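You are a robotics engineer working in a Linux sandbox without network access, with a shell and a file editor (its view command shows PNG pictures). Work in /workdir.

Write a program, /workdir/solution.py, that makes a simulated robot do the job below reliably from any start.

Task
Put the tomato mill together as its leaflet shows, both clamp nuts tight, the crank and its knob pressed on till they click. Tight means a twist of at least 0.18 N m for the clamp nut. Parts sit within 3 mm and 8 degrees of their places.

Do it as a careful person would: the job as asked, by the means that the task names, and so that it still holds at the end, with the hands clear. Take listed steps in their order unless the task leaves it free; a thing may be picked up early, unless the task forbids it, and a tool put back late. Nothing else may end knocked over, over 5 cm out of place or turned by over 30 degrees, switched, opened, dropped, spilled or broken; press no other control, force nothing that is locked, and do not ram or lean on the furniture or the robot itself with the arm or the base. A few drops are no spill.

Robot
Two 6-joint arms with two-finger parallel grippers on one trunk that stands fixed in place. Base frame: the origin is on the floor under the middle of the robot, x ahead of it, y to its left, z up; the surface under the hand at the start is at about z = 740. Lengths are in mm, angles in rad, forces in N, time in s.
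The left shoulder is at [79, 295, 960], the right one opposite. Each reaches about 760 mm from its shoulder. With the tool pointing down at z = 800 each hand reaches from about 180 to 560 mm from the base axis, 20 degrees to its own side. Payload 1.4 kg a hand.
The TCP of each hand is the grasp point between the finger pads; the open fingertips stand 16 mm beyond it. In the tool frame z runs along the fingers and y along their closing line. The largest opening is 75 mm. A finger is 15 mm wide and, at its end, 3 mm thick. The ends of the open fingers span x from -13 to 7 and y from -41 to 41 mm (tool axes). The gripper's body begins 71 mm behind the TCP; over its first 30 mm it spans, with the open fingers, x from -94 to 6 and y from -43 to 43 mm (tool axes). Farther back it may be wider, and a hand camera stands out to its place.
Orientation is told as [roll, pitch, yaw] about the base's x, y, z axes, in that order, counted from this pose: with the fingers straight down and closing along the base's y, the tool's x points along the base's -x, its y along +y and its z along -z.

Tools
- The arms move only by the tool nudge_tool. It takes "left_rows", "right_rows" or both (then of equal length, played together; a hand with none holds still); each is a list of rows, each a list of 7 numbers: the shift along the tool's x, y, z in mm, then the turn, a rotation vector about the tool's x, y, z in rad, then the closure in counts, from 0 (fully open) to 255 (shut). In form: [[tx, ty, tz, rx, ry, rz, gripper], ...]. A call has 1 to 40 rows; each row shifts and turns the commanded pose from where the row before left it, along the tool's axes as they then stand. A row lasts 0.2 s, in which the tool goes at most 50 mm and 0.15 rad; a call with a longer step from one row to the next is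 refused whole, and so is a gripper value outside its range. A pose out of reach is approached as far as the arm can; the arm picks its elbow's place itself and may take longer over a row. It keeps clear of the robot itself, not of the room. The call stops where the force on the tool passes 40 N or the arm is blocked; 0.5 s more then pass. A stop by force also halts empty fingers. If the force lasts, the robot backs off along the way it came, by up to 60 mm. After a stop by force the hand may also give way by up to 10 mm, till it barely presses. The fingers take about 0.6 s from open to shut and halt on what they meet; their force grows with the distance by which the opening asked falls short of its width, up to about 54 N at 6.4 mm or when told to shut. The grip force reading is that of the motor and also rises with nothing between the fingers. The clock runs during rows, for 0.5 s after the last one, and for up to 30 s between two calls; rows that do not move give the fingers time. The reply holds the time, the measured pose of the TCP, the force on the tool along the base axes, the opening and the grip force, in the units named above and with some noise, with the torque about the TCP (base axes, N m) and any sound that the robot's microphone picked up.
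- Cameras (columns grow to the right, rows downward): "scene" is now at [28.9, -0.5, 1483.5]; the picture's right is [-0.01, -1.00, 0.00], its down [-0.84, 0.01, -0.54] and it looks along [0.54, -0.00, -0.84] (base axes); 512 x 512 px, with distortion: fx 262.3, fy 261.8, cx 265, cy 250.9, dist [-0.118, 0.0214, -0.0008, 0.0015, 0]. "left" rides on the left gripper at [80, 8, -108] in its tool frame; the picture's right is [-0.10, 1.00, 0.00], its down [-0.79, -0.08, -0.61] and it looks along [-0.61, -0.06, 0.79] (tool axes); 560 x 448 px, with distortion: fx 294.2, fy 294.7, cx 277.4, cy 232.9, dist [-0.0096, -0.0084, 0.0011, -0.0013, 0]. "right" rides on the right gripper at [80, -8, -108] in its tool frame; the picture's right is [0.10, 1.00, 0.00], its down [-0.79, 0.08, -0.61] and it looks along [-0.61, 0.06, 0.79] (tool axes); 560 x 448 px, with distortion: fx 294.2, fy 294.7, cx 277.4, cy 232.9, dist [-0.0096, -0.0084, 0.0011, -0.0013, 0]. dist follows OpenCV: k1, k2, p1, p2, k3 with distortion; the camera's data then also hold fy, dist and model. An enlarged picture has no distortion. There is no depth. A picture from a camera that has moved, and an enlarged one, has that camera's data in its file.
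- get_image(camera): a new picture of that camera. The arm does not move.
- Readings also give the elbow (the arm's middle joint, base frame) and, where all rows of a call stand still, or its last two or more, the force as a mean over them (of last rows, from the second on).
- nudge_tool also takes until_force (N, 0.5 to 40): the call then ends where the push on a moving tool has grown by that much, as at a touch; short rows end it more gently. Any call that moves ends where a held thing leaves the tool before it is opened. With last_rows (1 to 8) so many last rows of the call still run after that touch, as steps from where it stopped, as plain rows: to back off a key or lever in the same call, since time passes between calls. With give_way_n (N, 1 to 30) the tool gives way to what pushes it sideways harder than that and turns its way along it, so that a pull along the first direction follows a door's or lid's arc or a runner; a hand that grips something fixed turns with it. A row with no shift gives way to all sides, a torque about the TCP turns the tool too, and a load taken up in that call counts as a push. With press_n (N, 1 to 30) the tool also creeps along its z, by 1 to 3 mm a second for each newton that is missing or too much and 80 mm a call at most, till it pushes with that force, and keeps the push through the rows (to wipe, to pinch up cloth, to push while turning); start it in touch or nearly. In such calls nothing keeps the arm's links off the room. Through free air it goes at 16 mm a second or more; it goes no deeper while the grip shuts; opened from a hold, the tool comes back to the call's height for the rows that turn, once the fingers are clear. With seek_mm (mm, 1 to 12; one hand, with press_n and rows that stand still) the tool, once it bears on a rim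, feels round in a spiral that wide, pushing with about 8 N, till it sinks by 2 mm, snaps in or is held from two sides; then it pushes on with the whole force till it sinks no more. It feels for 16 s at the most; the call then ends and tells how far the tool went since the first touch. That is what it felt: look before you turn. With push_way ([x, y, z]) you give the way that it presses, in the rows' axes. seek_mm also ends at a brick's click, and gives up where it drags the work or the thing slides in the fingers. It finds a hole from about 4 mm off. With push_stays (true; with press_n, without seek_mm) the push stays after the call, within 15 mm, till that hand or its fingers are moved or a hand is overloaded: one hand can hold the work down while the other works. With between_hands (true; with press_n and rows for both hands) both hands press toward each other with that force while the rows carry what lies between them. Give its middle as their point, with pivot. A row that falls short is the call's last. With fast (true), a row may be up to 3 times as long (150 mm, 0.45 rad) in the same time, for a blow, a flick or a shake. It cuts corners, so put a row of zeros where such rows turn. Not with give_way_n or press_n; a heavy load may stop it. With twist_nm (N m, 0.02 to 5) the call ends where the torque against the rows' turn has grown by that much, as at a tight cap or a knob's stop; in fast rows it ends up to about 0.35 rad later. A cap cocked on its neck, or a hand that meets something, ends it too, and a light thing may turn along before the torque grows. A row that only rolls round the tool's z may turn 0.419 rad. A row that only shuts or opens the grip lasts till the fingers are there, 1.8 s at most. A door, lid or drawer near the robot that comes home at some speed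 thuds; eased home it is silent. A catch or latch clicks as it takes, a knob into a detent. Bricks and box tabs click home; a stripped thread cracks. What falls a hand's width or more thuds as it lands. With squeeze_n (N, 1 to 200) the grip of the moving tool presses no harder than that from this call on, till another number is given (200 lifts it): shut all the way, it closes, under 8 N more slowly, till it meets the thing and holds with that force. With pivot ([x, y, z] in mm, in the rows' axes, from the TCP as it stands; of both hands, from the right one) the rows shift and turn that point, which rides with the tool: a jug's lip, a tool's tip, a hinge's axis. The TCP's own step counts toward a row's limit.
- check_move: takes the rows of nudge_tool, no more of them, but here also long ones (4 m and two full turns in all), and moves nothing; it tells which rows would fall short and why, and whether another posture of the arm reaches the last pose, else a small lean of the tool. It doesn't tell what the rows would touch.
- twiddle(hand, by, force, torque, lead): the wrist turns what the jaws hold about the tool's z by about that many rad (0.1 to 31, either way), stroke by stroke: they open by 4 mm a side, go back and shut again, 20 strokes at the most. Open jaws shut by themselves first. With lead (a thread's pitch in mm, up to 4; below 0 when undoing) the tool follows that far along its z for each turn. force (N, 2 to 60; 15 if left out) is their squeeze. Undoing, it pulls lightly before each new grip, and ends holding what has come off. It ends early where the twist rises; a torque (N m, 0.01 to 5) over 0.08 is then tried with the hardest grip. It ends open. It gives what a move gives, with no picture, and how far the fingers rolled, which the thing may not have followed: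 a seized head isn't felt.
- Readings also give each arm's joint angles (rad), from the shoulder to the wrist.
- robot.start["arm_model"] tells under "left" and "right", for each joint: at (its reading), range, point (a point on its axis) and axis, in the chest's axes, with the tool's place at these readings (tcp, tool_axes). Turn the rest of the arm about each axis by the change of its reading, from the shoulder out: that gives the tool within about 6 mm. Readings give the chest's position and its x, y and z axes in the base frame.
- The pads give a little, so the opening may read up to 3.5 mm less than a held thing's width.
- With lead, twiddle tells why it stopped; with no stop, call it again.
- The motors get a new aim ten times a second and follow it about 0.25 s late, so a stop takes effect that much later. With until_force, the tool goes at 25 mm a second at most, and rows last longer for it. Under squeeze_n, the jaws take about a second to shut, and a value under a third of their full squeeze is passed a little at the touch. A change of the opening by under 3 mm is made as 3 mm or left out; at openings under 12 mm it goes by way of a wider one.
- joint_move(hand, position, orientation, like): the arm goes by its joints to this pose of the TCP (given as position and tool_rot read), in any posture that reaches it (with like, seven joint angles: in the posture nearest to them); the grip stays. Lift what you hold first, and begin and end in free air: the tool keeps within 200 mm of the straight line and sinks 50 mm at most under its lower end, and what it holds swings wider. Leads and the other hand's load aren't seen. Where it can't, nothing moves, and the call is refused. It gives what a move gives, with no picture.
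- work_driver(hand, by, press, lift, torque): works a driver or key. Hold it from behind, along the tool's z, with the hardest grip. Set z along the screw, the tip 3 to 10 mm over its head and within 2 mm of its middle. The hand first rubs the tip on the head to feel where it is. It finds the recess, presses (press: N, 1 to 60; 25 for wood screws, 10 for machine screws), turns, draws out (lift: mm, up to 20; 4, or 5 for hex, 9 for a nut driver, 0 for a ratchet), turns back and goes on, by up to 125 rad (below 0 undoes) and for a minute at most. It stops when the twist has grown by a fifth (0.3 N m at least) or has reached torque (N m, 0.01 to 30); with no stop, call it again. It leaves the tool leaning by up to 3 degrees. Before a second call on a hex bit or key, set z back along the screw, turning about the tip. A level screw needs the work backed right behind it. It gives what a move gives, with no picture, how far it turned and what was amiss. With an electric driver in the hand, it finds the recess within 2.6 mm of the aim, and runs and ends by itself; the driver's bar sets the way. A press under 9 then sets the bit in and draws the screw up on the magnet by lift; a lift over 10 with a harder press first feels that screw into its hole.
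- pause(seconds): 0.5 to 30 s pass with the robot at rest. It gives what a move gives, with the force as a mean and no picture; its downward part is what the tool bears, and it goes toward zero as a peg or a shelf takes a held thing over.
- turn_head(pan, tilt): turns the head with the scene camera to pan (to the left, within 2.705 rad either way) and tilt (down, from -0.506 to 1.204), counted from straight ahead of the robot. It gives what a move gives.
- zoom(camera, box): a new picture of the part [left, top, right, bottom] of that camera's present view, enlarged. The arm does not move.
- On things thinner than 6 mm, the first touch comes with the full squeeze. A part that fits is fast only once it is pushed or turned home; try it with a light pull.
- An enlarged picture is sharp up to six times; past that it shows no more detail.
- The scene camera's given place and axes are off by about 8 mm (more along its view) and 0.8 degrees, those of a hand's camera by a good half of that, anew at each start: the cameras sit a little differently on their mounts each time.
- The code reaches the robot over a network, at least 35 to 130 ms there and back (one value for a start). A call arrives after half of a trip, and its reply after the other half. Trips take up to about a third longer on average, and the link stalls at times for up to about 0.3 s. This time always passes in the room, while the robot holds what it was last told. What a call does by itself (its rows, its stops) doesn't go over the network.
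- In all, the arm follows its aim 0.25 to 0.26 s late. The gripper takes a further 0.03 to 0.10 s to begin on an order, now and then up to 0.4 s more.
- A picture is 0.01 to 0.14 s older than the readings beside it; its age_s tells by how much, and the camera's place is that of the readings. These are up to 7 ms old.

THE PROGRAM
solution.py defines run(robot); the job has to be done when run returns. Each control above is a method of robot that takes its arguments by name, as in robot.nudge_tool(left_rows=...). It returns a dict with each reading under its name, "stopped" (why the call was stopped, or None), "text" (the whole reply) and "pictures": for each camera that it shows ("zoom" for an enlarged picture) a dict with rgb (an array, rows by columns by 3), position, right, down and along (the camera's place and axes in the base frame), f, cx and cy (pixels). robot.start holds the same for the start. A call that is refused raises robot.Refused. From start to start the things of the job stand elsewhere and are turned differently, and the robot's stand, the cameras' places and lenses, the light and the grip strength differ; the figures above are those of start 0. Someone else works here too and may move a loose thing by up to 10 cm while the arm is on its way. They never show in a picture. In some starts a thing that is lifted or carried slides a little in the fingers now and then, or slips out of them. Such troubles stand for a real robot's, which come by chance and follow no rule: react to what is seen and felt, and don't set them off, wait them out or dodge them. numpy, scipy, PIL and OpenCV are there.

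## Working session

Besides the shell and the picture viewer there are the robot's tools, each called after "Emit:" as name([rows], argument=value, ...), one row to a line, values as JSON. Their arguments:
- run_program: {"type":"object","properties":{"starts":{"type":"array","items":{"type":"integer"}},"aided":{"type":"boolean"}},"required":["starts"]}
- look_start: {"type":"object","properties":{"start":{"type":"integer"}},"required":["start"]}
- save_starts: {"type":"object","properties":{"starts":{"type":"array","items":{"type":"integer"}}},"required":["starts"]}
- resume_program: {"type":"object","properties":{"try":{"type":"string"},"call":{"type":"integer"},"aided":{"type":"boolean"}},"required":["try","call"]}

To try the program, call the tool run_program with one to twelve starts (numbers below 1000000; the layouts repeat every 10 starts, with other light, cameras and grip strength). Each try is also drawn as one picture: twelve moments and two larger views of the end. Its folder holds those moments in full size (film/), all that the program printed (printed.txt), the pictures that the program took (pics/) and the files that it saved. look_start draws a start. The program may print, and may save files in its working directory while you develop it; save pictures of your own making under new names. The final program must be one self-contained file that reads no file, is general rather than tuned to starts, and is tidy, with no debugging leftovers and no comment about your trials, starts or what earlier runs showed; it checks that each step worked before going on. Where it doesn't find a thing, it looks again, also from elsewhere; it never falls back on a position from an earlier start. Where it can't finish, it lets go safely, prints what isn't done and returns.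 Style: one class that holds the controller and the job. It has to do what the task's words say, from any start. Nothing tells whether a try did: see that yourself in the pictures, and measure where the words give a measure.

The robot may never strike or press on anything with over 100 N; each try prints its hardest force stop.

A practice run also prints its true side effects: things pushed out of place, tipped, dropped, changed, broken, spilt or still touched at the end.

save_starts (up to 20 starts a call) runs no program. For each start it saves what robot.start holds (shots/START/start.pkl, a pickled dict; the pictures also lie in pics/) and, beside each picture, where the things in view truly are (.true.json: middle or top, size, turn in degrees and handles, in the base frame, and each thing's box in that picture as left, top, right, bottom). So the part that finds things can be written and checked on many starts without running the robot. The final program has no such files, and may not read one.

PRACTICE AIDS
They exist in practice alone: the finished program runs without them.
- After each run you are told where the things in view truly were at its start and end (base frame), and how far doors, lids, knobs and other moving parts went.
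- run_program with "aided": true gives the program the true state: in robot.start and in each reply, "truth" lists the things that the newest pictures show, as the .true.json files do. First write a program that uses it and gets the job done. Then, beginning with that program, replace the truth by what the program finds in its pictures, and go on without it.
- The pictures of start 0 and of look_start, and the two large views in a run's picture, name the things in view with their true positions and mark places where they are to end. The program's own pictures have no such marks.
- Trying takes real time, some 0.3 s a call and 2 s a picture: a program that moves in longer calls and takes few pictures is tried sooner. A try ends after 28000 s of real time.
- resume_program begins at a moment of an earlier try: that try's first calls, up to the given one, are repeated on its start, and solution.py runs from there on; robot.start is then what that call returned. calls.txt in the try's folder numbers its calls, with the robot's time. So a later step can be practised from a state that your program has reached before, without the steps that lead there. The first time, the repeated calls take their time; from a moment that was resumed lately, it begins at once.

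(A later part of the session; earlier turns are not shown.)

```bash
cd /workdir && cat src/o_handling.py src/q_job.py
```

```text
    # ------------------------------------------------------------ choosing grasps

    def plan_carry(self, part, start, goals, arms, tilts, rise, at_start, at_goal):
        """The easiest way to take a part from a pose to one of the goals in one grip, or None.

        It is to come down on its goal from `rise` above; at_start and at_goal are the obstacles there.
        """
        best, spheres = None, hand_spheres(part.width + GAPE)
        for arm in arms:
            for tilt in tilts:
                if best and 0.4 * tilt > best.cost:
                    continue
                grasps = np.array([grasp_at(part, np.zeros(3), yaw * DEG, tilt * DEG) for yaw in range(0, 360, part.every)])
                picks = grasp_costs(arm, start @ grasps, part.height - part.grip + 15, spheres, at_start)
                for goal in goals if np.isfinite(picks).any() else ():
                    puts = grasp_costs(arm, goal @ grasps, rise, spheres, at_goal)
                    i, j = [(picks + puts).argmin()] * 2 if part.keyed else (picks.argmin(), puts.argmin())
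                    cost = picks[i] + puts[j] + 0.4 * abs(tilt)
                    if cost < (best.cost if best else np.inf):
                        best = SimpleNamespace(arm=arm, cost=cost, pick=start @ grasps[i],
                                               goal=goal @ grasps[j] @ inverse(grasps[i]))
        return best

    def plan_onward(self, thing, start, obstacles):
        """The carry from this pose into the mill or, for a part that has toppled, back toward its foot."""
        part = thing.part
        if part.righted is not None:
            return self.plan_carry(part, start, [start @ part.righted], self.arms, part.tilts, 25, obstacles, obstacles)
        goals, arms = self.seats(thing)
        return self.plan_carry(part, start, goals, arms, part.tilts, part.entry + 38, obstacles,
                               bulk_at(self.bowl.part, self.work_place))

    def room_at(self, part, pose, obstacles):
        """How far a part at this pose is from the obstacles, and from all else that isn't bare table."""
        bulk = bulk_at(part, pose)
        bare = sample(self.head.bare, (bulk[:, :2] - MAP_CORNER)[:, ::-1]) - bulk[:, 2]
        return min(level_gap(bulk, obstacles), bare.min() + 15)

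    def plan_detour(self, thing, keep_free):
        """A carry to a free spot of the table from which the part can go onward."""
        part, now = thing.part, self.obstacles(thing)
        later = np.vstack([self.obstacles(thing, self.bowl), bulk_at(self.bowl.part, self.work_place)])
        turns, least = ((0, -40, 40), 25) if part.righted is None else ((0, -40, 40, -80, 80), 45)
        arms, spots = self.seats(thing)[1], []
        for x in range(260, 521, 20):
            for y in range(-380, 381, 20):
                for turn in turns if part.period > 90 else (0,):
                    pose = upright((x, y, TABLE), yaw_of(thing.pose) + turn * DEG)
                    gap = self.room_at(part, pose, np.vstack([now, keep_free]))
                    if gap > least:
                        stretch = min(np.linalg.norm(pose[:2, 3] - arm.chain.points[0, :2]) for arm in arms)
                        way = np.linalg.norm(pose[:2, 3] - thing.pose[:2, 3])
                        spots.append((0.2 * way + max(stretch - 370, 0) + 2 * max(65 - gap, 0), pose))
        plans = []
        for rank, pose in sorted(spots, key=lambda spot: spot[0])[:300]:
            onward = self.plan_onward(thing, pose, later)
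            plan = onward and self.plan_carry(part, thing.pose, [pose], self.arms, range(0, 46, 5), 25, now, now)
            if plan:
                plans.append((plan.cost + onward.cost + 0.1 * rank, plan))
            if len(plans) == 6:
                break
        if not plans:
            raise RuntimeError(f"there is no way to bring the {thing.kind} within reach")
        return min(plans, key=lambda entry: entry[0])[1]

    # ------------------------------------------------------------ picking up and putting down

    def grip(self, thing, plan):
        """Takes hold of a part where it stands."""
        arm, part, expected = plan.arm, thing.part, thing.pose
        self.park(self.other(arm))
        self.set_fingers(arm, part.width + GAPE)
        self.travel(arm, drawn_in(arm, raised(plan.pick, part.height - part.grip + 40)))
        view = self.look(arm)
        self.learn(arm, view)
        fit = self.spot(view, thing, 14, 6)
        if fit.share < 0.35:
            raise RuntimeError(f"the {thing.kind} isn't where it was")
        thing.pose = fit.pose
        grasp = raised(thing.pose @ inverse(expected) @ plan.pick, max(TABLE - expected[2, 3] - part.grip, 0))
        self.glide(arm, raised(grasp, part.height - part.grip + 6))
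        self.glide(arm, raised(grasp, 1.5), 8)
        self.settle(arm, grasp)
        self.set_fingers(arm, 0)
        if not self.grips(arm, thing):
            raise RuntimeError(f"the fingers missed the {thing.kind}")
        thing.hold = inverse(self.tool(arm)) @ thing.pose
        thing.hold[1, 3] = 0
        arm.held = thing

    def pick(self, thing, plan):
        self.grip(thing, plan)
        thing.origin = thing.pose
        self.lift(plan.arm, CARRY)

    def put_down(self, arm, goal):
        thing = arm.held
        self.travel(arm, drawn_in(arm, raised(goal @ inverse(thing.hold), CARRY)))
        self.check_hold(arm, self.close_up(arm, self.extent(thing, self.tool(arm) @ thing.hold)))
        tool = goal @ inverse(thing.hold)
        self.glide(arm, raised(tool, 3), 8)
        self.glide(arm, raised(tool, -3), 3)
        self.let_go(arm)
        thing.pose = upright(np.r_[thing.pose[:2, 3], goal[2, 3]], yaw_of(thing.pose))

    def let_go(self, arm):
        """Eases off, opens the fingers and draws them up clear of the part."""
        thing, tool = arm.held, self.tool(arm)
        self.ease_off(arm)
        self.set_fingers(arm, thing.part.width + 14)
        thing.pose, thing.hold, arm.held = tool @ thing.hold, None, None
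        self.glide(arm, raised(tool, thing.part.height - thing.part.grip + 15))

    def free_hand(self, arm):
        """Leaves the hand empty and clear after a step that has failed."""
        thing = arm.held
        if thing and self.width(arm) < 4:
            thing.pose = thing.hold = thing.in_bowl = arm.held = None
            thing.dropped = True
        if arm.held and thing.in_bowl is not None:
            self.let_go(arm)
        elif arm.held:
            self.ease_off(arm)
            self.lift(arm, 50)
            self.put_down(arm, thing.origin)
        elif not arm.parked:
            self.ease_off(arm)
            self.set_fingers(arm, min(self.width(arm) + 18, 50), squeeze_n=200)
            self.lift(arm, 45)

    @staticmethod
    def extent(thing, pose):
        """Points that frame a part with a little to spare."""
        return apply(pose, np.vstack([ring(radius + 5, z, count=8)[:, :3] + (x, y, 0)
                                      for x, y, radius, top in thing.part.bulk for z in (-4, top + 3)]))

    # ------------------------------------------------------------ bringing the bowl within reach

    def bowl_track(self):
        """The poses through which the bowl slides to the work place."""
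        step = step_between(self.bowl.pose, WORK_PLACE)
        count = int(max(np.linalg.norm(step[:3]) / 7, abs(step[5]) / 0.05)) + 2
        return np.array([displaced(self.bowl.pose, step * share) for share in np.linspace(0, 1, count)])

    def plan_pull(self):
        """The arm, its grasp of a tab and the part of the bowl's track that bring the bowl farthest."""
        track, spheres, obstacles, options = self.bowl_track(), hand_spheres(50), self.obstacles(*self.mill()), []
        for arm in self.arms:
            for side in (-1, 1):
                for tilt in range(10, 46, 5):
                    grasp = tab_grasp(side, tilt * DEG)
                    costs = grasp_costs(arm, track @ grasp, 45, spheres, obstacles)
                    count = np.isinf(np.r_[costs, np.inf]).argmax()
                    options.append((count, -costs[:count].max(initial=0) - 0.2 * tilt, arm, grasp))
        count, _, arm, grasp = max(options, key=lambda option: option[:2])
        if count < 2:
            raise RuntimeError("neither hand can pull the bowl nearer")
        return arm, grasp, track[1:count]

    def pull_bowl(self):
        """Takes the bowl by a tab and slides it to the work place, or as far that way as one hand can."""
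        arm, grasp, track = self.plan_pull()
        self.park(self.other(arm))
        self.set_fingers(arm, 50)
        self.travel(arm, raised(self.bowl.pose @ grasp, 45))
        self.track_mill(self.look(arm))
        self.glide(arm, self.bowl.pose @ grasp)
        self.settle(arm, self.bowl.pose @ grasp, 1.2)
        self.set_fingers(arm, 0)
        if not self.grips(arm, self.bowl):
            raise RuntimeError("the fingers missed the bowl's tab")
        self.send(arm, [self.posture(arm, tool) for tool in raised(track @ grasp, 8)])
        self.send(arm, [self.posture(arm, raised(self.tool(arm), TABLE + grasp[2, 3] - self.tool(arm)[2, 3]))] * 2)
        self.place_bowl(self.tool(arm) @ inverse(grasp))
        self.set_fingers(arm, 50)
        self.lift(arm, 50)
        self.track_mill(self.look(arm), 25, 12)

    # ------------------------------------------------------------ the job

    def get_ready(self):
        self.reading = self.robot.turn_head(pan=0.0, tilt=1.05)
        picture = self.picture("scene")
        self.head.lens = make_view(picture, camera_pose(picture))
        self.survey()
        for arm in self.arms:
            self.calibrate(arm)
        self.survey()

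    def seats(self, thing):
        """The poses that will do for a part in the mill, and the hands that may fit it."""
        height, paddle, crank = KINDS[thing.kind].seat, self.things["paddle"].in_bowl, self.things["crank"].in_bowl
        seats, arms = [upright((0, 0, height))], self.arms
        if thing.kind == "nut":
            twin = self.things["nut 2" if thing.name == "nut 1" else "nut 1"]
            if twin.in_bowl is not None:
                on_left = twin.in_bowl[0, 3] > 0
            else:
                on_left = thing.pose[1, 3] > (0 if twin.pose is None else twin.pose[1, 3])
            seats, arms = [upright((-STUD if on_left else STUD, 0, height))], [arms[not on_left]]
        elif thing.kind == "knob":
            place = (0, -CRANK_ARM) if crank is None else apply(crank, (CRANK_ARM, 0, 0))[:2]
            seats = [upright((*place, height))]
        elif thing.kind == "crank":
            skewed = 0 if paddle is None else wrapped(yaw_of(paddle) + 90 * DEG, 60 * DEG)
            seats = [upright((0, 0, height), skewed - 90 * DEG)]
        elif thing.kind in ("paddle", "bar"):
            seats = [upright((0, 0, height), (turn + 90 * (thing.kind == "paddle")) * DEG) for turn in (0, 180)]
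        return [self.work_place @ seat for seat in seats], arms

    def make_room(self):
        """Sets aside a part that lies in the bowl's way, or out of the fingers' reach beside it.  Tells if any did."""
        self.work_place, track = WORK_PLACE, self.bowl_track()
        lane = np.vstack([[(*pose[:2, 3], 100, 0) for pose in track], (*WORK_PLACE[:2, 3], 115, 0),
                          bulk_at(self.bowl.part, WORK_PLACE) + (0, 0, 20, 0)])
        with_handle = np.vstack([lane] + [(*apply(pose, (0, 150, 0))[:2], 45, 0) for pose in track])
        loose = [thing for thing in self.parts if thing.pose is not None and thing.in_bowl is None]
        for thing in sorted(loose, key=lambda thing: thing.pose[0, 3]):
            swept = with_handle if thing.kind == "paddle" else lane
            if level_gap(bulk_at(thing.part, thing.pose), swept) < 5:
                if thing.dropped:
                    self.search(thing)
                plan = self.plan_detour(thing, swept)
                self.pick(thing, plan)
                self.put_down(plan.arm, plan.goal)
                return True
        return False

    def bring_bowl(self):
        """Sees to it that the bowl stands near enough to the work place."""
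        looked = True
        for _ in range(20):
            miss = step_between(self.bowl.pose, WORK_PLACE)
            if np.linalg.norm(miss[:2]) < 22 and abs(miss[5]) < 9 * DEG:
                self.work_place = self.bowl.pose
                return
            if self.make_room():
                looked = False
            elif looked:
                self.pull_bowl()
            else:
                self.survey()
                looked = True
        raise RuntimeError("the bowl won't come to the work place")

    def fetch(self, thing):
        """Takes a part in a grip in which it can be fitted, and gives the arm.

        If need be, it first sets the part down elsewhere, or stands it up.
        """
        for _ in range(8):
            if thing.pose is None or thing.dropped:
                self.search(thing)
            standing, obstacles = thing.part.righted is None, self.obstacles(thing)
            plan = self.plan_onward(thing, thing.pose, obstacles)
            if plan and standing:
                self.pick(thing, plan)
                thing.seat = inverse(self.work_place) @ plan.goal
                return plan.arm
            if not plan or self.room_at(thing.part, thing.pose, obstacles) < 25:
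                plan = self.plan_detour(thing, np.zeros((0, 4)))
            self.pick(thing, plan)
            self.put_down(plan.arm, plan.goal)
        raise RuntimeError(f"there is no grip in which to fit the {thing.kind}")

    def take_up_again(self, thing):
        """Grips a part that was left half fitted, and sees that it is down on its seat.  Gives the arm."""
        part, bowl = thing.part, bulk_at(self.bowl.part, self.bowl.pose)
        plan = self.plan_carry(part, thing.pose, [thing.pose], self.arms, part.tilts, part.entry + 15, bowl, bowl)
        if not plan:
            raise RuntimeError(f"the {thing.kind} is out of reach")
        self.grip(thing, plan)
        thing.seat = upright(thing.seat[:3, 3], yaw_of(thing.seat if thing.kind == "bar" else inverse(self.bowl.pose) @ thing.pose))
        if not thing.turned and not self.lower(plan.arm):
            thing.in_bowl = None
            raise RuntimeError(f"the {thing.kind} won't go down to its seat")
        return plan.arm

    def fit(self, thing):
        """One step of the leaflet."""
        if thing.pose is None and thing.seat is not None:
            self.search_seat(thing)
        if thing.pose is None:
            self.search_table()
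        if thing.pose is None:
            raise RuntimeError(f"the {thing.kind} isn't to be found")
        self.bring_bowl()
        if thing.in_bowl is None:
            arm = self.fetch(thing)
            self.set_in(arm)
            self.note_in_bowl(thing, self.tool(arm) @ thing.hold)
        else:
            arm = self.take_up_again(thing)
        if thing.kind == "nut":
            self.screw_down(arm, thing)
        elif thing.part.clicks:
            self.press_home(arm, thing)
        self.let_go(arm)
        self.inspect(arm, thing)
        thing.done = True

    def recover(self):
        """Empties both hands and takes them out of the way."""
        for arm in sorted(self.arms, key=lambda arm: arm.held is None):
            self.free_hand(arm)
        for arm in self.arms:
            self.park(arm)

    def persist(self, step, *arguments):
        """Carries out a step; where it fails, clears the hands, looks afresh and tries again.  Tells if it worked."""
        for attempt in range(ATTEMPTS):
            try:
                if attempt:
                    self.recover()
                    self.survey()
                step(*arguments)
                return True
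            except (RuntimeError, self.robot.Refused) as trouble:
                print(f"Trouble: {trouble}.")
        return False

    def assemble(self):
        if self.persist(self.get_ready):
            for thing in self.parts:
                if not self.persist(self.fit, thing):
                    break
        self.persist(self.recover)
        undone = [thing.name for thing in self.parts if not thing.done]
        print(f"Not fitted: {', '.join(undone)}." if undone else "The tomato mill is assembled.")


def run(robot):
    MillAssembler(robot).assemble()
```

```bash
cd /workdir && cat src/c_parts.py && cat tmp/v4.py && cat tools/st.py && cat exp/topple.py
```

```text
# ---------------------------------------------------------------- the mill's parts and the fingers

STUD = 97.0     # from the bowl's axis to each stud
PITCH = 1.0     # of the studs' thread
CRANK_ARM = 56.0


def knurled(radius, z):
    return ring(lambda a: radius - 0.85 * np.clip(1 - (wrapped(a, 45 * DEG) / (10.7 * DEG)) ** 2, 0, 1), z, count=64)


def blade(start):
    def at(radius, share):
        angle = (start + 140 * share) * DEG
        return radius * np.cos(angle), radius * np.sin(angle), 2 + 20.3 * share ** 1.9

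    return [path([at(12, 0), at(45, 0)]), path([at(12, 1), at(45, 1)]),
            path([at(46, share) for share in np.linspace(0, 1, 30)], 2.5)]


def tab(side):
    plan = path([(side * x, side * y, 0) for x, y in ((88, -13), (110, -13), (110, 13), (88, 13))])
    return shape([ring(2, 130, side * STUD)], [(side * STUD, 2.8, 113, 128)],
                 [(plan, rounded(108, 0.7, -1) + rounded(112, 0.7))],
                 [tube(2.8, 112, 129, side * STUD), slab(side * STUD - 12.6, side * STUD + 12.6, 12.6, 108.5, 111.5)])


def fingers(width, tool):
    """The fingers and their slide as a cover: something that hides edges."""
    solids = [slab(-10, 94, 50, 62, 66)]
    for z in range(-16, 64, 8):
        back, thick = 8 + 0.85 * (z + 24), np.interp(z + 8, (-16, 12, 40, 64), (3.5, 8.5, 20.5, 33))
        solids.append((z, z + 8, lambda u, v, back=back, thick=thick:
                       (u > -8) & (u < back) & (np.abs(np.abs(v) - (width + thick) / 2 - 0.5) < thick / 2)))
    return shape(solids=solids), tool @ pose_of(axes=FINGERS_DOWN)


def finger_edges(width):
    edges = []
    for side in (-1, 1):
        for corners, spacing in (([(6.5, 2.07, 15), (6.5, 6.9, -12), (6.5, 18.6, -40)], 2.0),
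                                 ([(6.5, 0.6, 14.45), (6.5, 1.6, 14.45)], 0.17),
                                 ([(5, 0, 16), (-6.2, 0, 16), (-36, 0, -24)], 2.0)):
            edges.append(path([(x, side * (width / 2 + out), z) for x, out, z in corners], spacing))
    return shape(edges)


def kind(round_part, rest=shape(), stand_in=shape(), **facts):
    """round_part looks the same however the thing is turned; in a search, stand_in takes the place of the rest.

    period: the turn in degrees after which it looks the same again; keyed: whether that turn matters in the mill.
    bulk: upright cylinders (x, y, radius, top) that enclose it.  plain: the least match that counts as seeing it.
    width, grip: its width in the fingers, and the height of their tips above its foot.
    every: the degrees between its grasps.  tilts: how the tool may lean while fitting it.
    seat: the height of its foot in the finished mill.  clicks: whether it is a push fit.
    entry: how far above its seat it first meets what takes it.  loose: how far above its seat it may stop sliding.
    peg: the part that enters its hole.  guides: parts that stay in sight beside it while it is lowered.
    """
    usual = dict(period=0, keyed=False, every=10, loose=0, clicks=False, weight=0, peg=None, guides=[], righted=None)
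    part = SimpleNamespace(core=joined(round_part, stand_in), form=joined(round_part, rest), **{**usual, **facts})
    part.bulk = np.array(part.bulk, float)
    part.height = part.bulk[:, 3].max()
    return part


def toppled(form, lean, grip_at, width, spin=0):
    """A part that has fallen over toward x by `lean` degrees, in a frame on the table under the point to grip it at.

    righted is the pose of that frame once a hand has swung the part back as far as the table lets it.
    """
    def resting(degrees):
        pose = pose_of(axes=rotation([0, degrees * DEG, 0])) @ upright((0, 0, 0), spin * DEG) @ inverse(pose_of(grip_at))
        return shifted(pose, -UP * apply(pose, points)[:, 2].min())

    points = np.vstack(form.edges)[:, :3]
    part = kind(form, period=360 * (lean < 180), keyed=True, every=180, plain=0.6, width=width, grip=2.5,
                tilts=(38, -32), righted=resting(max(lean - 70, 0)) @ inverse(resting(lean)),
                bulk=[(x, y, 3, z) for x, y, z in apply(resting(lean), points[::7])])
    part.form.lie = part.core.lie = resting(lean)
    return part


KINDS = {
    "bowl": kind(
        shape([ring(87.05, 109.8), ring(85.25, 111), ring(43.85, 43), ring(50.8, 43)],
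              solids=[tube(r + 2.4, z, z + 1, bore=r) for z in range(48, 109, 2) for r in [51.6 + (z - 47) * 0.54]]),
        joined(tab(-1), tab(1)),
        period=180, plain=0.28, width=27, grip=104,
        bulk=[(x, y, 10, top) for r, top in ((79, 111), (66, 85)) for x, y in ring(r, 0, count=30)[:, :2]]
        + [(x, 0, radius, top) for x in (-STUD, STUD) for radius, top in ((18, 112), (4, 130))]
        + [(0, y, 13, 112) for y in range(100, 181, 16)]),
    "disc": kind(
        shape([ring(49.9, 3), ring(4.5, 23)], [(0, 6, 4, 20)], solids=[tube(6, 3, 20.5), tube(50, 0, 2.8)]),
        plain=0.48, width=12, grip=9, tilts=range(0, 21, 5), seat=43, entry=6,
        bulk=[(0, 0, 50, 3), (0, 0, 6, 23)]),
    "paddle": kind(
        shape([ring(10.95, 25)], [(0, 5, 30, 82), (0, 11, 14, 24), (0, 4.7, 84, 94)],
              solids=[tube(5, 25, 83), tube(4.3, 83, 94.5), tube(11, 0, 24.8)]),
        shape(blade(0) + blade(180) + [hexagon(3.57, 97)]), shape([ring(3.3, 97)]),
        period=180, keyed=True, plain=0.44, width=10, grip=62, tilts=range(0, 46, 5), seat=46, entry=20,
        peg="disc", bulk=[(0, 0, 46, 22), (0, 0, 6, 97)]),
    "bar": kind(
        shape([ring(8.1, 4.7)]),
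        shape([rectangle(-110, 110, 14, z, 4.0) for z in (0, 4.7)] + [ring(3.6, 4.7, x) for x in (-STUD, STUD)],
              solids=[(0, 4.7, lambda u, v: (np.abs(u) < 110) & (np.abs(v) < 13.9) & (np.hypot(u, v) > 8.2)
                       & (np.hypot(np.abs(u) - STUD, v) > 3.7))]),
        period=180, keyed=True, every=180, plain=0.5, width=28, grip=-5, tilts=range(0, 46, 5), seat=112.5, entry=30.5,
        weight=1.5, bulk=[(x, 0, 17, 5) for x in range(-96, 97, 16)]),
    "bush": kind(
        shape([ring(12, 17), ring(5.47, 17), ring(12, 8), ring(7.75, 0)], [(0, 12, 8, 17)],
              solids=[tube(12, 8, 17, bore=5.5), tube(7.75, 0, 8, bore=5.5)]),
        plain=0.65, width=24, grip=10, tilts=range(0, 21, 5), seat=109.5, entry=33.5, loose=2.5,
        peg="paddle", guides=["bar"], bulk=[(0, 0, 12, 17)]),
    "nut": kind(
        shape([ring(3.25, 15)], solids=[tube(13.2, 5.1, 14), tube(12.2, 14, 14.8)]),
        shape([knurled(13, 15), knurled(13.97, 14), knurled(13.97, 5)]), shape([ring(13.6, 14), ring(13.6, 5)]),
        period=45, plain=0.6, width=27.5, grip=3.5, tilts=[0], seat=117.5, entry=12.5, loose=6,
        peg="bowl", guides=["bar"], bulk=[(0, 0, 14, 15)]),
    "crank": kind(
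        shape([], [(0, 11, 7, 13)], [(ring(10.95, 0), [(0, 0)] + rounded(16, 2))], [tube(10.7, 0.5, 15)]),
        shape([hexagon(5.15, 16), ring(3, 27, CRANK_ARM)], [(CRANK_ARM, 4, 7, 24)],
              [(path([(12, -8, 0), (66, -8, 0), (66, 8, 0), (12, 8, 0)]), rounded(0, 1.5, -1) + rounded(6, 1.5))],
              [slab(0, 65.6, 7.6, 1, 5), tube(4, 5, 24.5, CRANK_ARM)]), shape([ring(4.7, 16)]),
        period=360, keyed=True, plain=0.47, width=21, grip=8, tilts=range(0, 16, 5), seat=129, entry=14, loose=4,
        clicks=True, peg="paddle", guides=["bush", "bar"],
        bulk=[(0, 0, 11, 16), (CRANK_ARM, 0, 4, 27)] + [(x, 0, 10, 6) for x in range(16, 61, 11)]),
    "knob": kind(
        shape([ring(10.95, 0)], [(0, 10.95, 1, 20)], [(ring(13.9, 0), [(-3, 22), (0, 28.2)] + rounded(40, 5.9))],
              [tube(10.9, 0, 22), tube(13.4, 28, 35)]),
        plain=0.56, width=28, grip=21, tilts=range(0, 16, 5), seat=135, entry=21, loose=6, clicks=True,
        peg="crank", guides=["crank"], bulk=[(0, 0, 14, 40)]),
}

BUSH_ALL_ROUND = joined(KINDS["bush"].form, shape([ring(5.47, 0), ring(7.75, 8)], [(0, 7.75, 0, 8)]))
NUT_ALL_ROUND = joined(KINDS["nut"].core, shape([ring(3.25, 0), ring(7, 0)], [(0, 7, 0, 5), (0, 13.6, 5, 14)],
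                                                solids=[tube(7, 0, 5)]))
KNOB_ALL_ROUND = shape([ring(4.5, 0), ring(10.95, 0), ring(13.9, 28.2), ring(11, 39.2)],
                       [(0, 10.95, 1, 20), (0, 13.9, 28, 35)], solids=KINDS["knob"].form.solids + [tube(11, 22, 39)])
CRANK_ALL_ROUND = shape([ring(10.95, 0), ring(10.3, 15.5), ring(3, 27, CRANK_ARM), hexagon(5.15, 0), hexagon(5.15, 16),
                         rectangle(9, 66, 7.6, 0.4), rectangle(9, 66, 7.6, 5.6)],
                        [(0, 11, 0, 14), (CRANK_ARM, 4, 7, 24)], solids=KINDS["crank"].form.solids)
LIES = {
    "bush": [toppled(BUSH_ALL_ROUND, lean, (0, 0, 12.5), 24) for lean in (62, 90, 180)],
    "nut": [toppled(NUT_ALL_ROUND, lean, (0, 0, 11), 27.5) for lean in (90, 180)],
    "crank": [toppled(CRANK_ALL_ROUND, 90, (CRANK_ARM, 0, 19), 8, spin) for spin in (90, -90)],
    "knob": [toppled(KNOB_ALL_ROUND, lean, (0, 0, 31), 28) for lean in (84, 180)],
}
import sys; sys.path.insert(0,'tools')
from st import *
for run,tag in (('029_start55','ready'),('027_start40','end'),('027_start42','end'),('027_start49','end'),('028_start52','dropped'),('028_start50','dropped'),('028_start53','dropped')):
    m=load(run,tag); resurvey(m,records(run)); print(run,m.bowl.pose[:2,3].round(),round(yaw_of(m.bowl.pose)/DEG,1),[t.name for t in m.things.values() if t.pose is None],[p[:2].astype(int).tolist() for p in m.head.fresh])
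m=load('029_start57','ready'); t=m.things['bush']
for part in LIES['bush']+LIES['crank']:
  for yaw in (0,45,90):
    t.part=part; t.pose=upright(t.pose[:3,3],yaw*DEG)
    try: p=m.plan_detour(t,np.zeros((0,4))); print(p.goal[:2,3],end=' ')
    except RuntimeError: print('none',end=' ')
from dv import *
def load(run,tag):
    m=MillAssembler.__new__(MillAssembler); vars(m).update(pickle.load(open(f'/workdir/runs/{run}/state_{tag}.pkl','rb')))
    for t in m.things.values(): t.part=([KINDS[t.kind]]+LIES.get(t.kind,[]))[t.part or 0]; vars(t).setdefault('dropped',False)
    m.head.first_view.rgb=m.head.first_view.rgb.astype(np.float32); return m
def view_at(m,R,c):
    r=R[c]; arm=m.arms[HANDS.index(r[1]['camera'])]; m.reading=next(R[k][2] for k in range(c,-1,-1) if R[k][0] in('nudge_tool','start')); m.picture=lambda *a:pic(r[2]); return arm,m.look(arm)
def resurvey(m,R,last=None):
    last=last or [i for i,r in enumerate(R) if r[0]=='zoom' and r[1]['camera']=='scene'][-1]
    it=iter(range(last-5,last+1)); m.picture=lambda *a:pic(R[next(it)][2]); m.park=lambda a:None; m.survey()
import traceback
def run(robot):
    m=Dev(robot)
    try: go(m,robot)
    except Exception: m.log(traceback.format_exc()); print('EXC')
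def go(m,robot):
    m.get_ready(); m.persist(m.bring_bowl)
    def touch():
        t=m.things['knob']; o=m.obstacles(t); p=m.plan_carry(t.part,t.pose,[t.pose],m.arms,range(0,46,5),25,o,o); m.pick(t,p); m.put_down(p.arm,p.goal)
    m.persist(touch); m.survey(); m.dump('ready')
    flip=int(abs(robot.start['left_position'][0])*10)%2
    def tip(t,part):
        t.part=part
        for _ in range(3):
            o=m.obstacles(t); p=m.plan_onward(t,t.pose,o); ok=p and m.room_at(part,t.pose,o)>25
            if not ok: p=m.plan_detour(t,np.zeros((0,4)))
            m.pick(t,p); m.put_down(p.arm,p.goal)
            if ok: break
        t.dropped=True; m.search(t); m.truth(t.kind)
    def pusher(form,lean,at,w,spin=0):
        part=toppled(form,lean,at,w,spin); part.righted=toppled(form,lean+72,at,w,spin).form.lie@inverse(part.form.lie); return part
    for n,form,at,w,spin in (('bush',BUSH_ALL_ROUND,(0,0,12.5),24,0),('nut 1',NUT_ALL_ROUND,(0,0,11),27.5,0),('knob',KNOB_ALL_ROUND,(0,0,31),28,0),('crank',CRANK_ALL_ROUND,(56,0,19),8,90-180*flip)):
        t=m.things[n]
        try:
            part=pusher(form,0,at,w,spin); part.grip=max(at[2]-8,3)
            t.pose=t.pose@inverse(part.form.lie) if spin else upright(t.pose[:3,3],90*DEG)
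            if not spin: part.period=0
            tip(t,part)
            if flip and n in ('bush','nut 1') and t.part.righted is not None: tip(t,pusher(form,lean_of(t.part.form.lie)/DEG,at,w))
            m.survey(); a=m.fetch(t); m.put_down(a,t.origin); t.seat=None; m.park(a); m.truth(t.kind); m.log('SAYS righted',n)
        except Exception: m.log(traceback.format_exc()); m.recover(); m.survey()
```

```bash
cd /workdir && cat src/n_seeing.py src/m_robot.py
```

```text
    # ------------------------------------------------------------ seeing

    def picture(self, camera, box=None):
        if box is None:
            return self.robot.get_image(camera=camera)["pictures"][camera]
        return self.robot.zoom(camera=camera, box=box)["pictures"]["zoom"]

    def look(self, arm, box=None):
        """A view from a hand's camera; it also tells the tool's pose and the fingers that are in the way."""
        picture = self.picture(arm.name, box)
        angles = self.angles(arm, camera_pose(picture) @ inverse(arm.given_mount))
        tool = true_forward(arm.chain, arm.errors, angles)[0]
        view = make_view(picture, tool @ arm.mount)
        view.angles, view.tool, view.fingers = angles, tool, [fingers(self.width(arm), tool)]
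        if arm.held:
            arm.held.pose = tool @ arm.held.hold
        return view

    def close_up(self, arm, points):
        """An enlarged view of these points from a hand's camera."""
        return self.look(arm, box_around(lens_at(arm.lens, self.tool(arm) @ arm.mount), points, arm.lens.clear.shape))

    def covers(self, view, thing):
        """All that may hide some of the thing in this view."""
        return view.fingers + [(other.part.form, other.pose) for other in self.things.values()
                               if other is not thing and other.pose is not None]

    def head_view(self, points):
        """An enlarged view of these points from the head."""
        lens = lens_at(self.head.lens, displaced(self.head.lens.pose, self.head.errors))
        view = make_view(self.picture("scene", box_around(lens, points, self.head.lens.clear.shape)), lens.pose)
        view.fingers = [fingers(self.width(arm), self.tool(arm)) for arm in self.arms]
        return view

    def overview(self):
        """The whole table as the head sees it, put together from enlargements."""
        for arm in self.arms:
            self.park(arm)
        view = mosaic([self.head_view([(x + dx, y + dy, TABLE) for dx in (-150, 150) for dy in (-165, 165)])
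                       for x in (350, 620) for y in (290, 0, -290)])
        view.fingers = []
        return view

    def identify(self, view, area, things, however=False):
        """Gives poses to those of these things that the view shows within the area, upright or however they lie."""
        found = []
        for name in sorted({thing.kind for thing in things}):
            parts = [KINDS[name]] + LIES.get(name, []) * however
            heights = TABLE + BAR_REST * np.array([1, 0.5, 0][:3 if however else 1]) if name == "bar" else [TABLE]
            found += [(score, name, part, pose) for part in parts for height in heights
                      for score, pose in find(view, name, part, area, height)]
        for _, name, part, pose in sorted(found, key=lambda entry: -entry[0]):
            taken = any(np.linalg.norm(thing.pose[:2, 3] - pose[:2, 3]) < 21
                        for thing in self.things.values() if thing.pose is not None and thing.in_bowl is None)
            waiting = [thing for thing in things if thing.kind == name and thing.pose is None]
            if waiting and not taken:
                waiting[0].pose, waiting[0].part = pose, part

    def survey(self):
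        """Finds the bowl and all loose parts anew.  One that isn't seen has no pose afterwards."""
        view, head = self.overview(), self.head
        if head.first_view is None:
            head.first_view = view
        head.bare = cv2.distanceTransform(table_grain(view)[1].astype(np.uint8), cv2.DIST_L2, 3)
        loose = [thing for thing in self.things.values() if thing.in_bowl is None]
        for thing in loose:
            thing.pose, thing.part = None, KINDS[thing.kind]
        self.identify(view, SEARCH_AREA, loose)
        if self.bowl.pose is None:
            raise RuntimeError("the bowl isn't to be seen")
        self.place_bowl(along_handle(view, self.bowl.pose))
        self.track_mill(view, 3)
        bar = self.things["bar"]
        if bar.pose is not None and bar.origin is None:
            self.blocks = np.array([(*apply(bar.pose, (x, 0, 0))[:2], radius, TABLE + BAR_REST)
                                    for x, radius in ((-50, 21), (-18, 8), (0, 8), (18, 8), (50, 21))])
        head.fresh = fresh_spots(head.first_view, view, np.vstack([self.obstacles(), (*self.bowl.pose[:2, 3], 92, TABLE + 111)]))

    def look_down_on(self, arm, place):
        """Takes the hand to where its camera sees this place from above.  Tells if it reaches there."""
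        axes = tool_axes(-60 * DEG * arm.side, 10 * DEG)
        tool = drawn_in(arm, pose_of((*(place[:2] + 0.4 * (TABLE + 150 - place[2]) * axes[:2, 0]), TABLE + 210), axes))
        if joint_room(arm, tool) <= 0:
            return False
        self.park(self.other(arm))
        self.set_fingers(arm, 75)
        self.travel(arm, tool)
        return True

    def search_table(self, thing, places, radius):
        """Looks for a part round these places with the hands' cameras, until it is found."""
        for x, y, _ in places:
            arm = self.arms[int(y < self.bowl.pose[1, 3])]
            if thing.pose is None and self.look_down_on(arm, np.array([x, y, TABLE])):
                view = self.close_up(arm, ring(radius + 20, TABLE)[:, :3] + (x, y, 0))
                self.identify(view, (x - radius, x + radius, y - radius, y + radius), [thing], True)

    def search_seat(self, thing):
        """Looks whether a part that was on its way into the mill is in its seat, or has caught above it."""
        seat, part = self.bowl.pose @ thing.seat, thing.part
        arm = self.arms[int(seat[1, 3] < 0)]
        if not self.look_down_on(arm, seat[:3, 3]):
            return
        view = self.look(arm)
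        self.track_mill(view)
        pose, score = max((best_match(view, part.form, raised(self.bowl.pose @ thing.seat, height), 3,
                                      turns_within(part, 12), self.covers(view, thing))
                           for height in np.arange(0, part.entry + 1, 2)), key=lambda match: match[1])
        if score > 0.8 * part.plain:
            self.note_in_bowl(thing, pose)

    def search(self, thing):
        """Finds out where and how a part lies that has been dropped, or that the head doesn't see."""
        radius = 90 if thing.kind in ("bar", "crank") else 45
        supposed = [] if thing.pose is None else [thing.pose[:3, 3]]
        thing.pose = None
        self.search_table(thing, supposed, radius)
        if thing.pose is None and thing.seat is not None:
            self.search_seat(thing)
        self.search_table(thing, self.head.fresh, radius)
        self.search_table(thing, [self.bowl.pose[:3, 3] + (130, aside, 0) for aside in (60, -60)], 90)
        if thing.pose is None:
            raise RuntimeError(f"the {thing.kind} isn't to be found")

    def place_bowl(self, pose):
        """Notes where the bowl stands, and with it all that is fitted to it."""
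        self.bowl.pose = upright((*pose[:2, 3], TABLE + SAG), yaw_of(pose))
        for thing in self.things.values():
            if thing.in_bowl is not None:
                thing.pose = self.bowl.pose @ thing.in_bowl

    def learn(self, arm, view, reaches=(8,)):
        """Refines the arm's model from where a view of its camera shows the table's grain."""
        head, play, sighting = self.head, np.zeros(6), None
        for reach in reaches:
            head.first_view.pose = displaced(head.lens.pose, head.errors)
            view.pose = displaced(view.tool, play) @ arm.mount
            pairs = grain_matches(table_grain(view, view.fingers), table_grain(head.first_view), reach)
            if len(pairs):
                sighting = SimpleNamespace(
                    hand=HANDS.index(arm.name), angles=view.angles, play=play, lens=lens_at(view, None),
                    pixels=project(view, pairs[:, 0]), head_pixels=project(head.first_view, pairs[:, 1]))
                adjust(head, self.arms, self.sightings + [sighting])
                play = sighting.play
            view.tool = true_forward(arm.chain, arm.errors, view.angles)[0]
            view.pose, view.fingers = view.tool @ arm.mount, [fingers(self.width(arm), view.tool)]
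        if sighting:
            self.sightings.append(sighting)
        return sighting is not None

    def calibrate(self, arm):
        """Learns where the hand and its camera truly are, by looking at the table from several poses."""
        self.park(self.other(arm))
        views = []
        for x, y, z, yaw, tilt in ((330, 230, 940, -20, 0), (330, 130, 940, -100, 5), (380, 70, 935, -40, 0),
                                   (360, 60, 940, 30, 5), (380, 130, 945, -45, 30), (480, 180, 945, -35, 15)):
            self.travel(arm, pose_of((x, y * arm.side, z), tool_axes(yaw * arm.side * DEG, tilt * DEG)))
            views.append(self.look(arm))
        arm.lens = views[0]
        arm.mount = true_mount(views, arm.given_mount, self.width(arm))
        learnt = 0
        for view in views:
            view.tool = true_forward(arm.chain, arm.errors, view.angles)[0]
            view.fingers = [fingers(self.width(arm), view.tool)]
            learnt += self.learn(arm, view, (50, 6))
        if learnt < 4:
            raise RuntimeError(f"the {arm.name} hand's camera doesn't make out the table")

    def spot(self, view, thing, reach, turn=0.0):
        """Where a thing stands, within reach (mm) and turn (degrees) of where it is expected, and how well it shows."""
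        part, covers = thing.part, self.covers(view, thing)
        pose, _ = best_match(view, part.form, thing.pose, reach, turns_within(part, turn), covers)
        return refine(view, part.form, pose, [2, 2, 0, 0, 0, 2 * DEG * bool(part.period)], covers)

    def line_up(self, view, things, point, reach, turn=0.0, within=np.inf):
        """Fits several things as one, or only what they have within a distance of a point.

        The fit's `change` takes their expected poses to the seen ones.
        """
        rows = np.vstack([np.hstack(outline(thing.part.form, thing.pose, view.pose[:3, 3], self.covers(view, thing)))
                          for thing in things]) - np.r_[point, 0, 0, 0]
        form = shape([rows[np.linalg.norm(rows[:, :3], axis=1) < within]])
        pose, _ = best_match(view, form, pose_of(point), reach, np.arange(-turn, turn + 0.5) * DEG)
        fit = refine(view, form, pose, [2, 2, 0, 0, 0, 2 * DEG * bool(turn)])
        fit.change = fit.pose @ pose_of(-point)
        return fit

    def mill(self):
        return [self.bowl] + [thing for thing in self.things.values() if thing.in_bowl is not None]

    def track_mill(self, view, reach=10.0, turn=5):
        """Corrects where the bowl stands, by all that a wide view shows of the mill."""
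        fit = self.line_up(view, self.mill(), self.bowl.pose[:3, 3], reach, turn)
        if fit.share < 0.3:
            raise RuntimeError("the bowl isn't where it was")
        self.place_bowl(fit.change @ self.bowl.pose)

    def check_hold(self, arm, view):
        """Measures how the held part sits in the fingers.  Tells if it shows there."""
        thing, part = arm.held, arm.held.part
        local = SimpleNamespace(**{**vars(view), "pose": arm.mount})
        covers = [fingers(self.width(arm), np.eye(4))]
        turns = turns_within(part, 24 if thing.kind == "crank" else 3)
        pose, _ = max((best_match(local, part.form, raised(thing.hold, z), 5, turns, covers)
                       for z in range(-4, 7, 2)), key=lambda match: match[1])
        fit = refine(local, part.form, pose, [2, 1, 2, 0.7 * DEG, 2 * DEG, 3 * DEG * bool(part.period)], covers)
        if fit.share > 0.35:
            thing.hold, thing.pose = fit.pose, view.tool @ fit.pose
        return fit.share > 0.35


# ---------------------------------------------------------------- the robot and its job

WORK_PLACE = upright((400, 0, TABLE), -90 * DEG)    # here each hand reaches one stud from straight above
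SAG = 0.7               # over the mill, the hands hang this much lower than their models have it
FREE_LAG = np.r_[[2.0] * 3, [0.5 * DEG] * 3]        # how far friction alone keeps the tool from its aim
STIFFNESS = np.array([80e3, 80e3, 80e3, 10e3, 10e3, 10e3])      # of the joints, in N mm to the rad
STROKE = 109 * DEG      # how far the wrist turns to either side
CARRY = 45.0            # parts are carried at least this high, over the food on the table
ATTEMPTS = 8            # for each step
NUT_TWIST = 0.28        # N m, well over the 0.18 that count as tight


class MillAssembler:
    """The controller of both arms, and the job.  A step that has failed raises RuntimeError."""

    def __init__(self, robot):
        self.robot = robot
        self.reading = robot.start
        self.head = SimpleNamespace(errors=np.zeros(6), first_view=None, lens=None, bare=None, fresh=[])
        self.sightings = []
        # A thing's pose and origin (where it was picked up) are in the world, its hold is in the tool's frame,
        # and its seat and in_bowl (where it has been put) are in the bowl's frame.
        self.things = {name: SimpleNamespace(name=name, kind=name.split()[0], part=KINDS[name.split()[0]], pose=None,
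                                             origin=None, hold=None, seat=None, in_bowl=None,
                                             dropped=False, catches=0, turned=0.0, clicked=False, done=False)
                       for name in ("bowl", "disc", "paddle", "bar", "bush", "nut 1", "nut 2", "crank", "knob")}
        self.bowl, *self.parts = self.things.values()
        self.work_place = WORK_PLACE
        self.blocks = np.zeros((0, 4))
        chest = pose_of(self.reading["chest position"], nearest_rotation(np.array(self.reading["chest axes"]).T))
        self.arms = []
        for name, side in zip(HANDS, (1, -1)):
            arm = SimpleNamespace(name=name, side=side, errors=np.zeros(len(ARM_SPREAD)), closure=0, held=None,
                                  parked=False, chain=make_chain(self.reading["arm_model"][name], chest))
            arm.aim = self.read_pose(arm)
            arm.mount = arm.given_mount = inverse(arm.aim) @ camera_pose(self.reading["pictures"][name])
            self.arms.append(arm)

    # ------------------------------------------------------------ readings

    def read(self, arm, what):
        return np.array(self.reading[f"{arm.name}_{what}"], float)

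    def read_pose(self, arm):
        roll, pitch, yaw = self.read(arm, "tool_rot")
        axes = rotation([0, 0, yaw]) @ rotation([0, pitch, 0]) @ rotation([roll, 0, 0]) @ FINGERS_DOWN
        return pose_of(self.read(arm, "position"), axes)

    def angles(self, arm, read_pose=None):
        """The joint angles, taken from the pose as read, which is steadier than their own readings."""
        rough = self.read(arm, "joint angles")[JOINTS]
        fine = solve_joints(arm.chain, self.read_pose(arm) if read_pose is None else read_pose, rough)
        return rough if fine is None else fine

    def tool(self, arm, read_pose=None):
        """Where the tool truly is."""
        return true_forward(arm.chain, arm.errors, self.angles(arm, read_pose))[0]

    def width(self, arm):
        return float(self.read(arm, "gripper_width"))

    def grips(self, arm, thing):
        return abs(self.width(arm) - thing.part.width + 1) < 4

    # ------------------------------------------------------------ moving

    def posture(self, arm, tool):
        angles = solve_joints(arm.chain, tool, errors=arm.errors)
        if angles is None or (angles < arm.chain.limits[:, 0]).any() or (angles > arm.chain.limits[:, 1]).any():
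            raise RuntimeError(f"the {arm.name} hand can't reach {tool[:3, 3].round()}")
        return angles

    def pushing(self, arm, tool, force):
        """The posture to aim at so that the tool, held up at this pose, pushes with this force."""
        posture = self.posture(arm, tool)
        return posture + np.asarray(force) @ forward(arm.chain, posture)[1][:3] / STIFFNESS

    def send(self, arm, postures, **options):
        """Aims the joints at these postures, one a row.  Gives False if a twist that was asked for ends it."""
        arm.parked, aims = False, [arm.aim]
        for posture in postures:
            step = step_between(aims[-1], forward(arm.chain, posture)[0])
            count = int(max(np.linalg.norm(step[:3]) / 48, np.linalg.norm(step[3:]) / (0.43 if options.get("fast") else 0.145))) + 1
            aims += [displaced(aims[-1], step * (k + 1) / count) for k in range(count)]
        steps = [inverse(start) @ end for start, end in zip(aims, aims[1:])]
        rows = [np.r_[step[:3, 3], rotation_vector(step[:3, :3])].round(6).tolist() + [arm.closure] for step in steps]
        for first in range(0, len(rows), 40):
            self.reading = self.robot.nudge_tool(**{f"{arm.name}_rows": rows[first:first + 40]}, **options)
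            stop = self.reading["stopped"]
            arm.aim = self.read_pose(arm) if stop else aims[min(first + 40, len(rows))]
            if stop and "twist_nm" in options and "torque" in stop:
                return False
            if stop:
                raise RuntimeError(f"the {arm.name} hand was {stop}")
        return True

    def set_fingers(self, arm, width, **options):
        arm.closure = int(round(255 * np.clip(1 - width / 75, 0, 1)))
        self.reading = self.robot.nudge_tool(**{f"{arm.name}_rows": [[0] * 6 + [arm.closure]]}, **options)

    def nudge(self, arm, steps, **options):
        """Displaces the aim by each of these steps in turn, all counted from where it is now."""
        aim = self.tool(arm, arm.aim)
        return self.send(arm, [self.posture(arm, displaced(aim, np.asarray(step, float))) for step in steps], **options)

    def glide(self, arm, goal, pace=12.0, gain=1.0):
        """Moves the aim in a straight line by as much as the tool is off the goal."""
        step = gain * step_between(self.tool(arm), goal)
        count = int(max(np.linalg.norm(step[:3]), 150 * np.linalg.norm(step[3:])) / pace) + 1
        self.nudge(arm, [step * (k + 1) / count for k in range(count)])

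    def lift(self, arm, height):
        self.glide(arm, displaced(drawn_in(arm, raised(self.tool(arm), height)), -self.lag(arm)), 8)

    def twist(self, arm, angle, **options):
        """Turns the tool about the upright through its grasp point."""
        turns = np.linspace(0, angle, int(abs(angle) / (0.28 if options.get("fast") else 0.14)) + 2)[1:]
        return self.nudge(arm, [(0, 0, 0, 0, 0, turn) for turn in turns], **options)

    def lag(self, arm):
        """The step from the tool to its aim."""
        return step_between(self.tool(arm), self.tool(arm, arm.aim))

    def ease_off(self, arm):
        """Takes the aim back to the tool, so that the arm pushes on nothing."""
        self.send(arm, joint_route(arm.chain, [self.angles(arm, arm.aim), self.angles(arm)], 12))

    def trim_aim(self, arm):
        """Corrects the reckoning of the aim: in free air, it is never far from the tool."""
        read = self.read_pose(arm)
        arm.aim = displaced(read, np.clip(step_between(read, arm.aim), -FREE_LAG, FREE_LAG))

    def settle(self, arm, goal, within=1.0, tries=4):
        """Works off what the joints' friction has left of the way to the goal."""
        for _ in range(tries):
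            miss = step_between(self.tool(arm), goal)
            if np.linalg.norm(miss[:3]) < within:
                break
            self.glide(arm, goal, gain=min(0.9, 4 / np.linalg.norm(miss[:3])))

    def obstacles(self, *without):
        """Cylinders round all that stands on the table, but for these things."""
        return np.vstack([self.blocks, [(0, 0, 1, 0)]] + [
            bulk_at(thing.part, thing.pose) for thing in self.things.values()
            if thing.pose is not None and thing.hold is None and all(thing is not other for other in without)])

    def travel(self, arm, goal):
        """Takes the hand to the goal through free air, over whatever stands in the way."""
        start = self.tool(arm, arm.aim)
        spheres, obstacles = hand_spheres(self.width(arm)), self.obstacles()
        if arm.held:
            spheres = np.vstack([spheres, part_spheres(arm.held.part, arm.held.hold)])
        wanted = min(22.0, *(clearance([start, goal], spheres, obstacles) - 2))
        for height in (0, 850, 890, 930, 970, 1010):
            over = [drawn_in(arm, raised(end, height - end[2, 3])) for end in (start, goal) if end[2, 3] < height]
            route = joint_route(arm.chain, [self.posture(arm, pose) for pose in [start, *over, goal]])
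            tools = [true_forward(arm.chain, arm.errors, posture)[0] for posture in route]
            if clearance(tools, spheres, obstacles).min() >= wanted:
                break
        before = route[-2] if len(route) > 1 else self.angles(arm, arm.aim)
        route[-1:] = [before + share * (route[-1] - before) for share in (0.65, 0.92, 1.0)]
        self.send(arm, route)
        self.trim_aim(arm)

    def park(self, arm):
        """Takes the hand aside, out of the other's way and out of the head's view."""
        if not arm.parked:
            self.travel(arm, pose_of((250, 450 * arm.side, 1000), tool_axes(30 * DEG * arm.side)))
            arm.parked = True

    def other(self, arm):
        return self.arms[arm is self.arms[0]]
```

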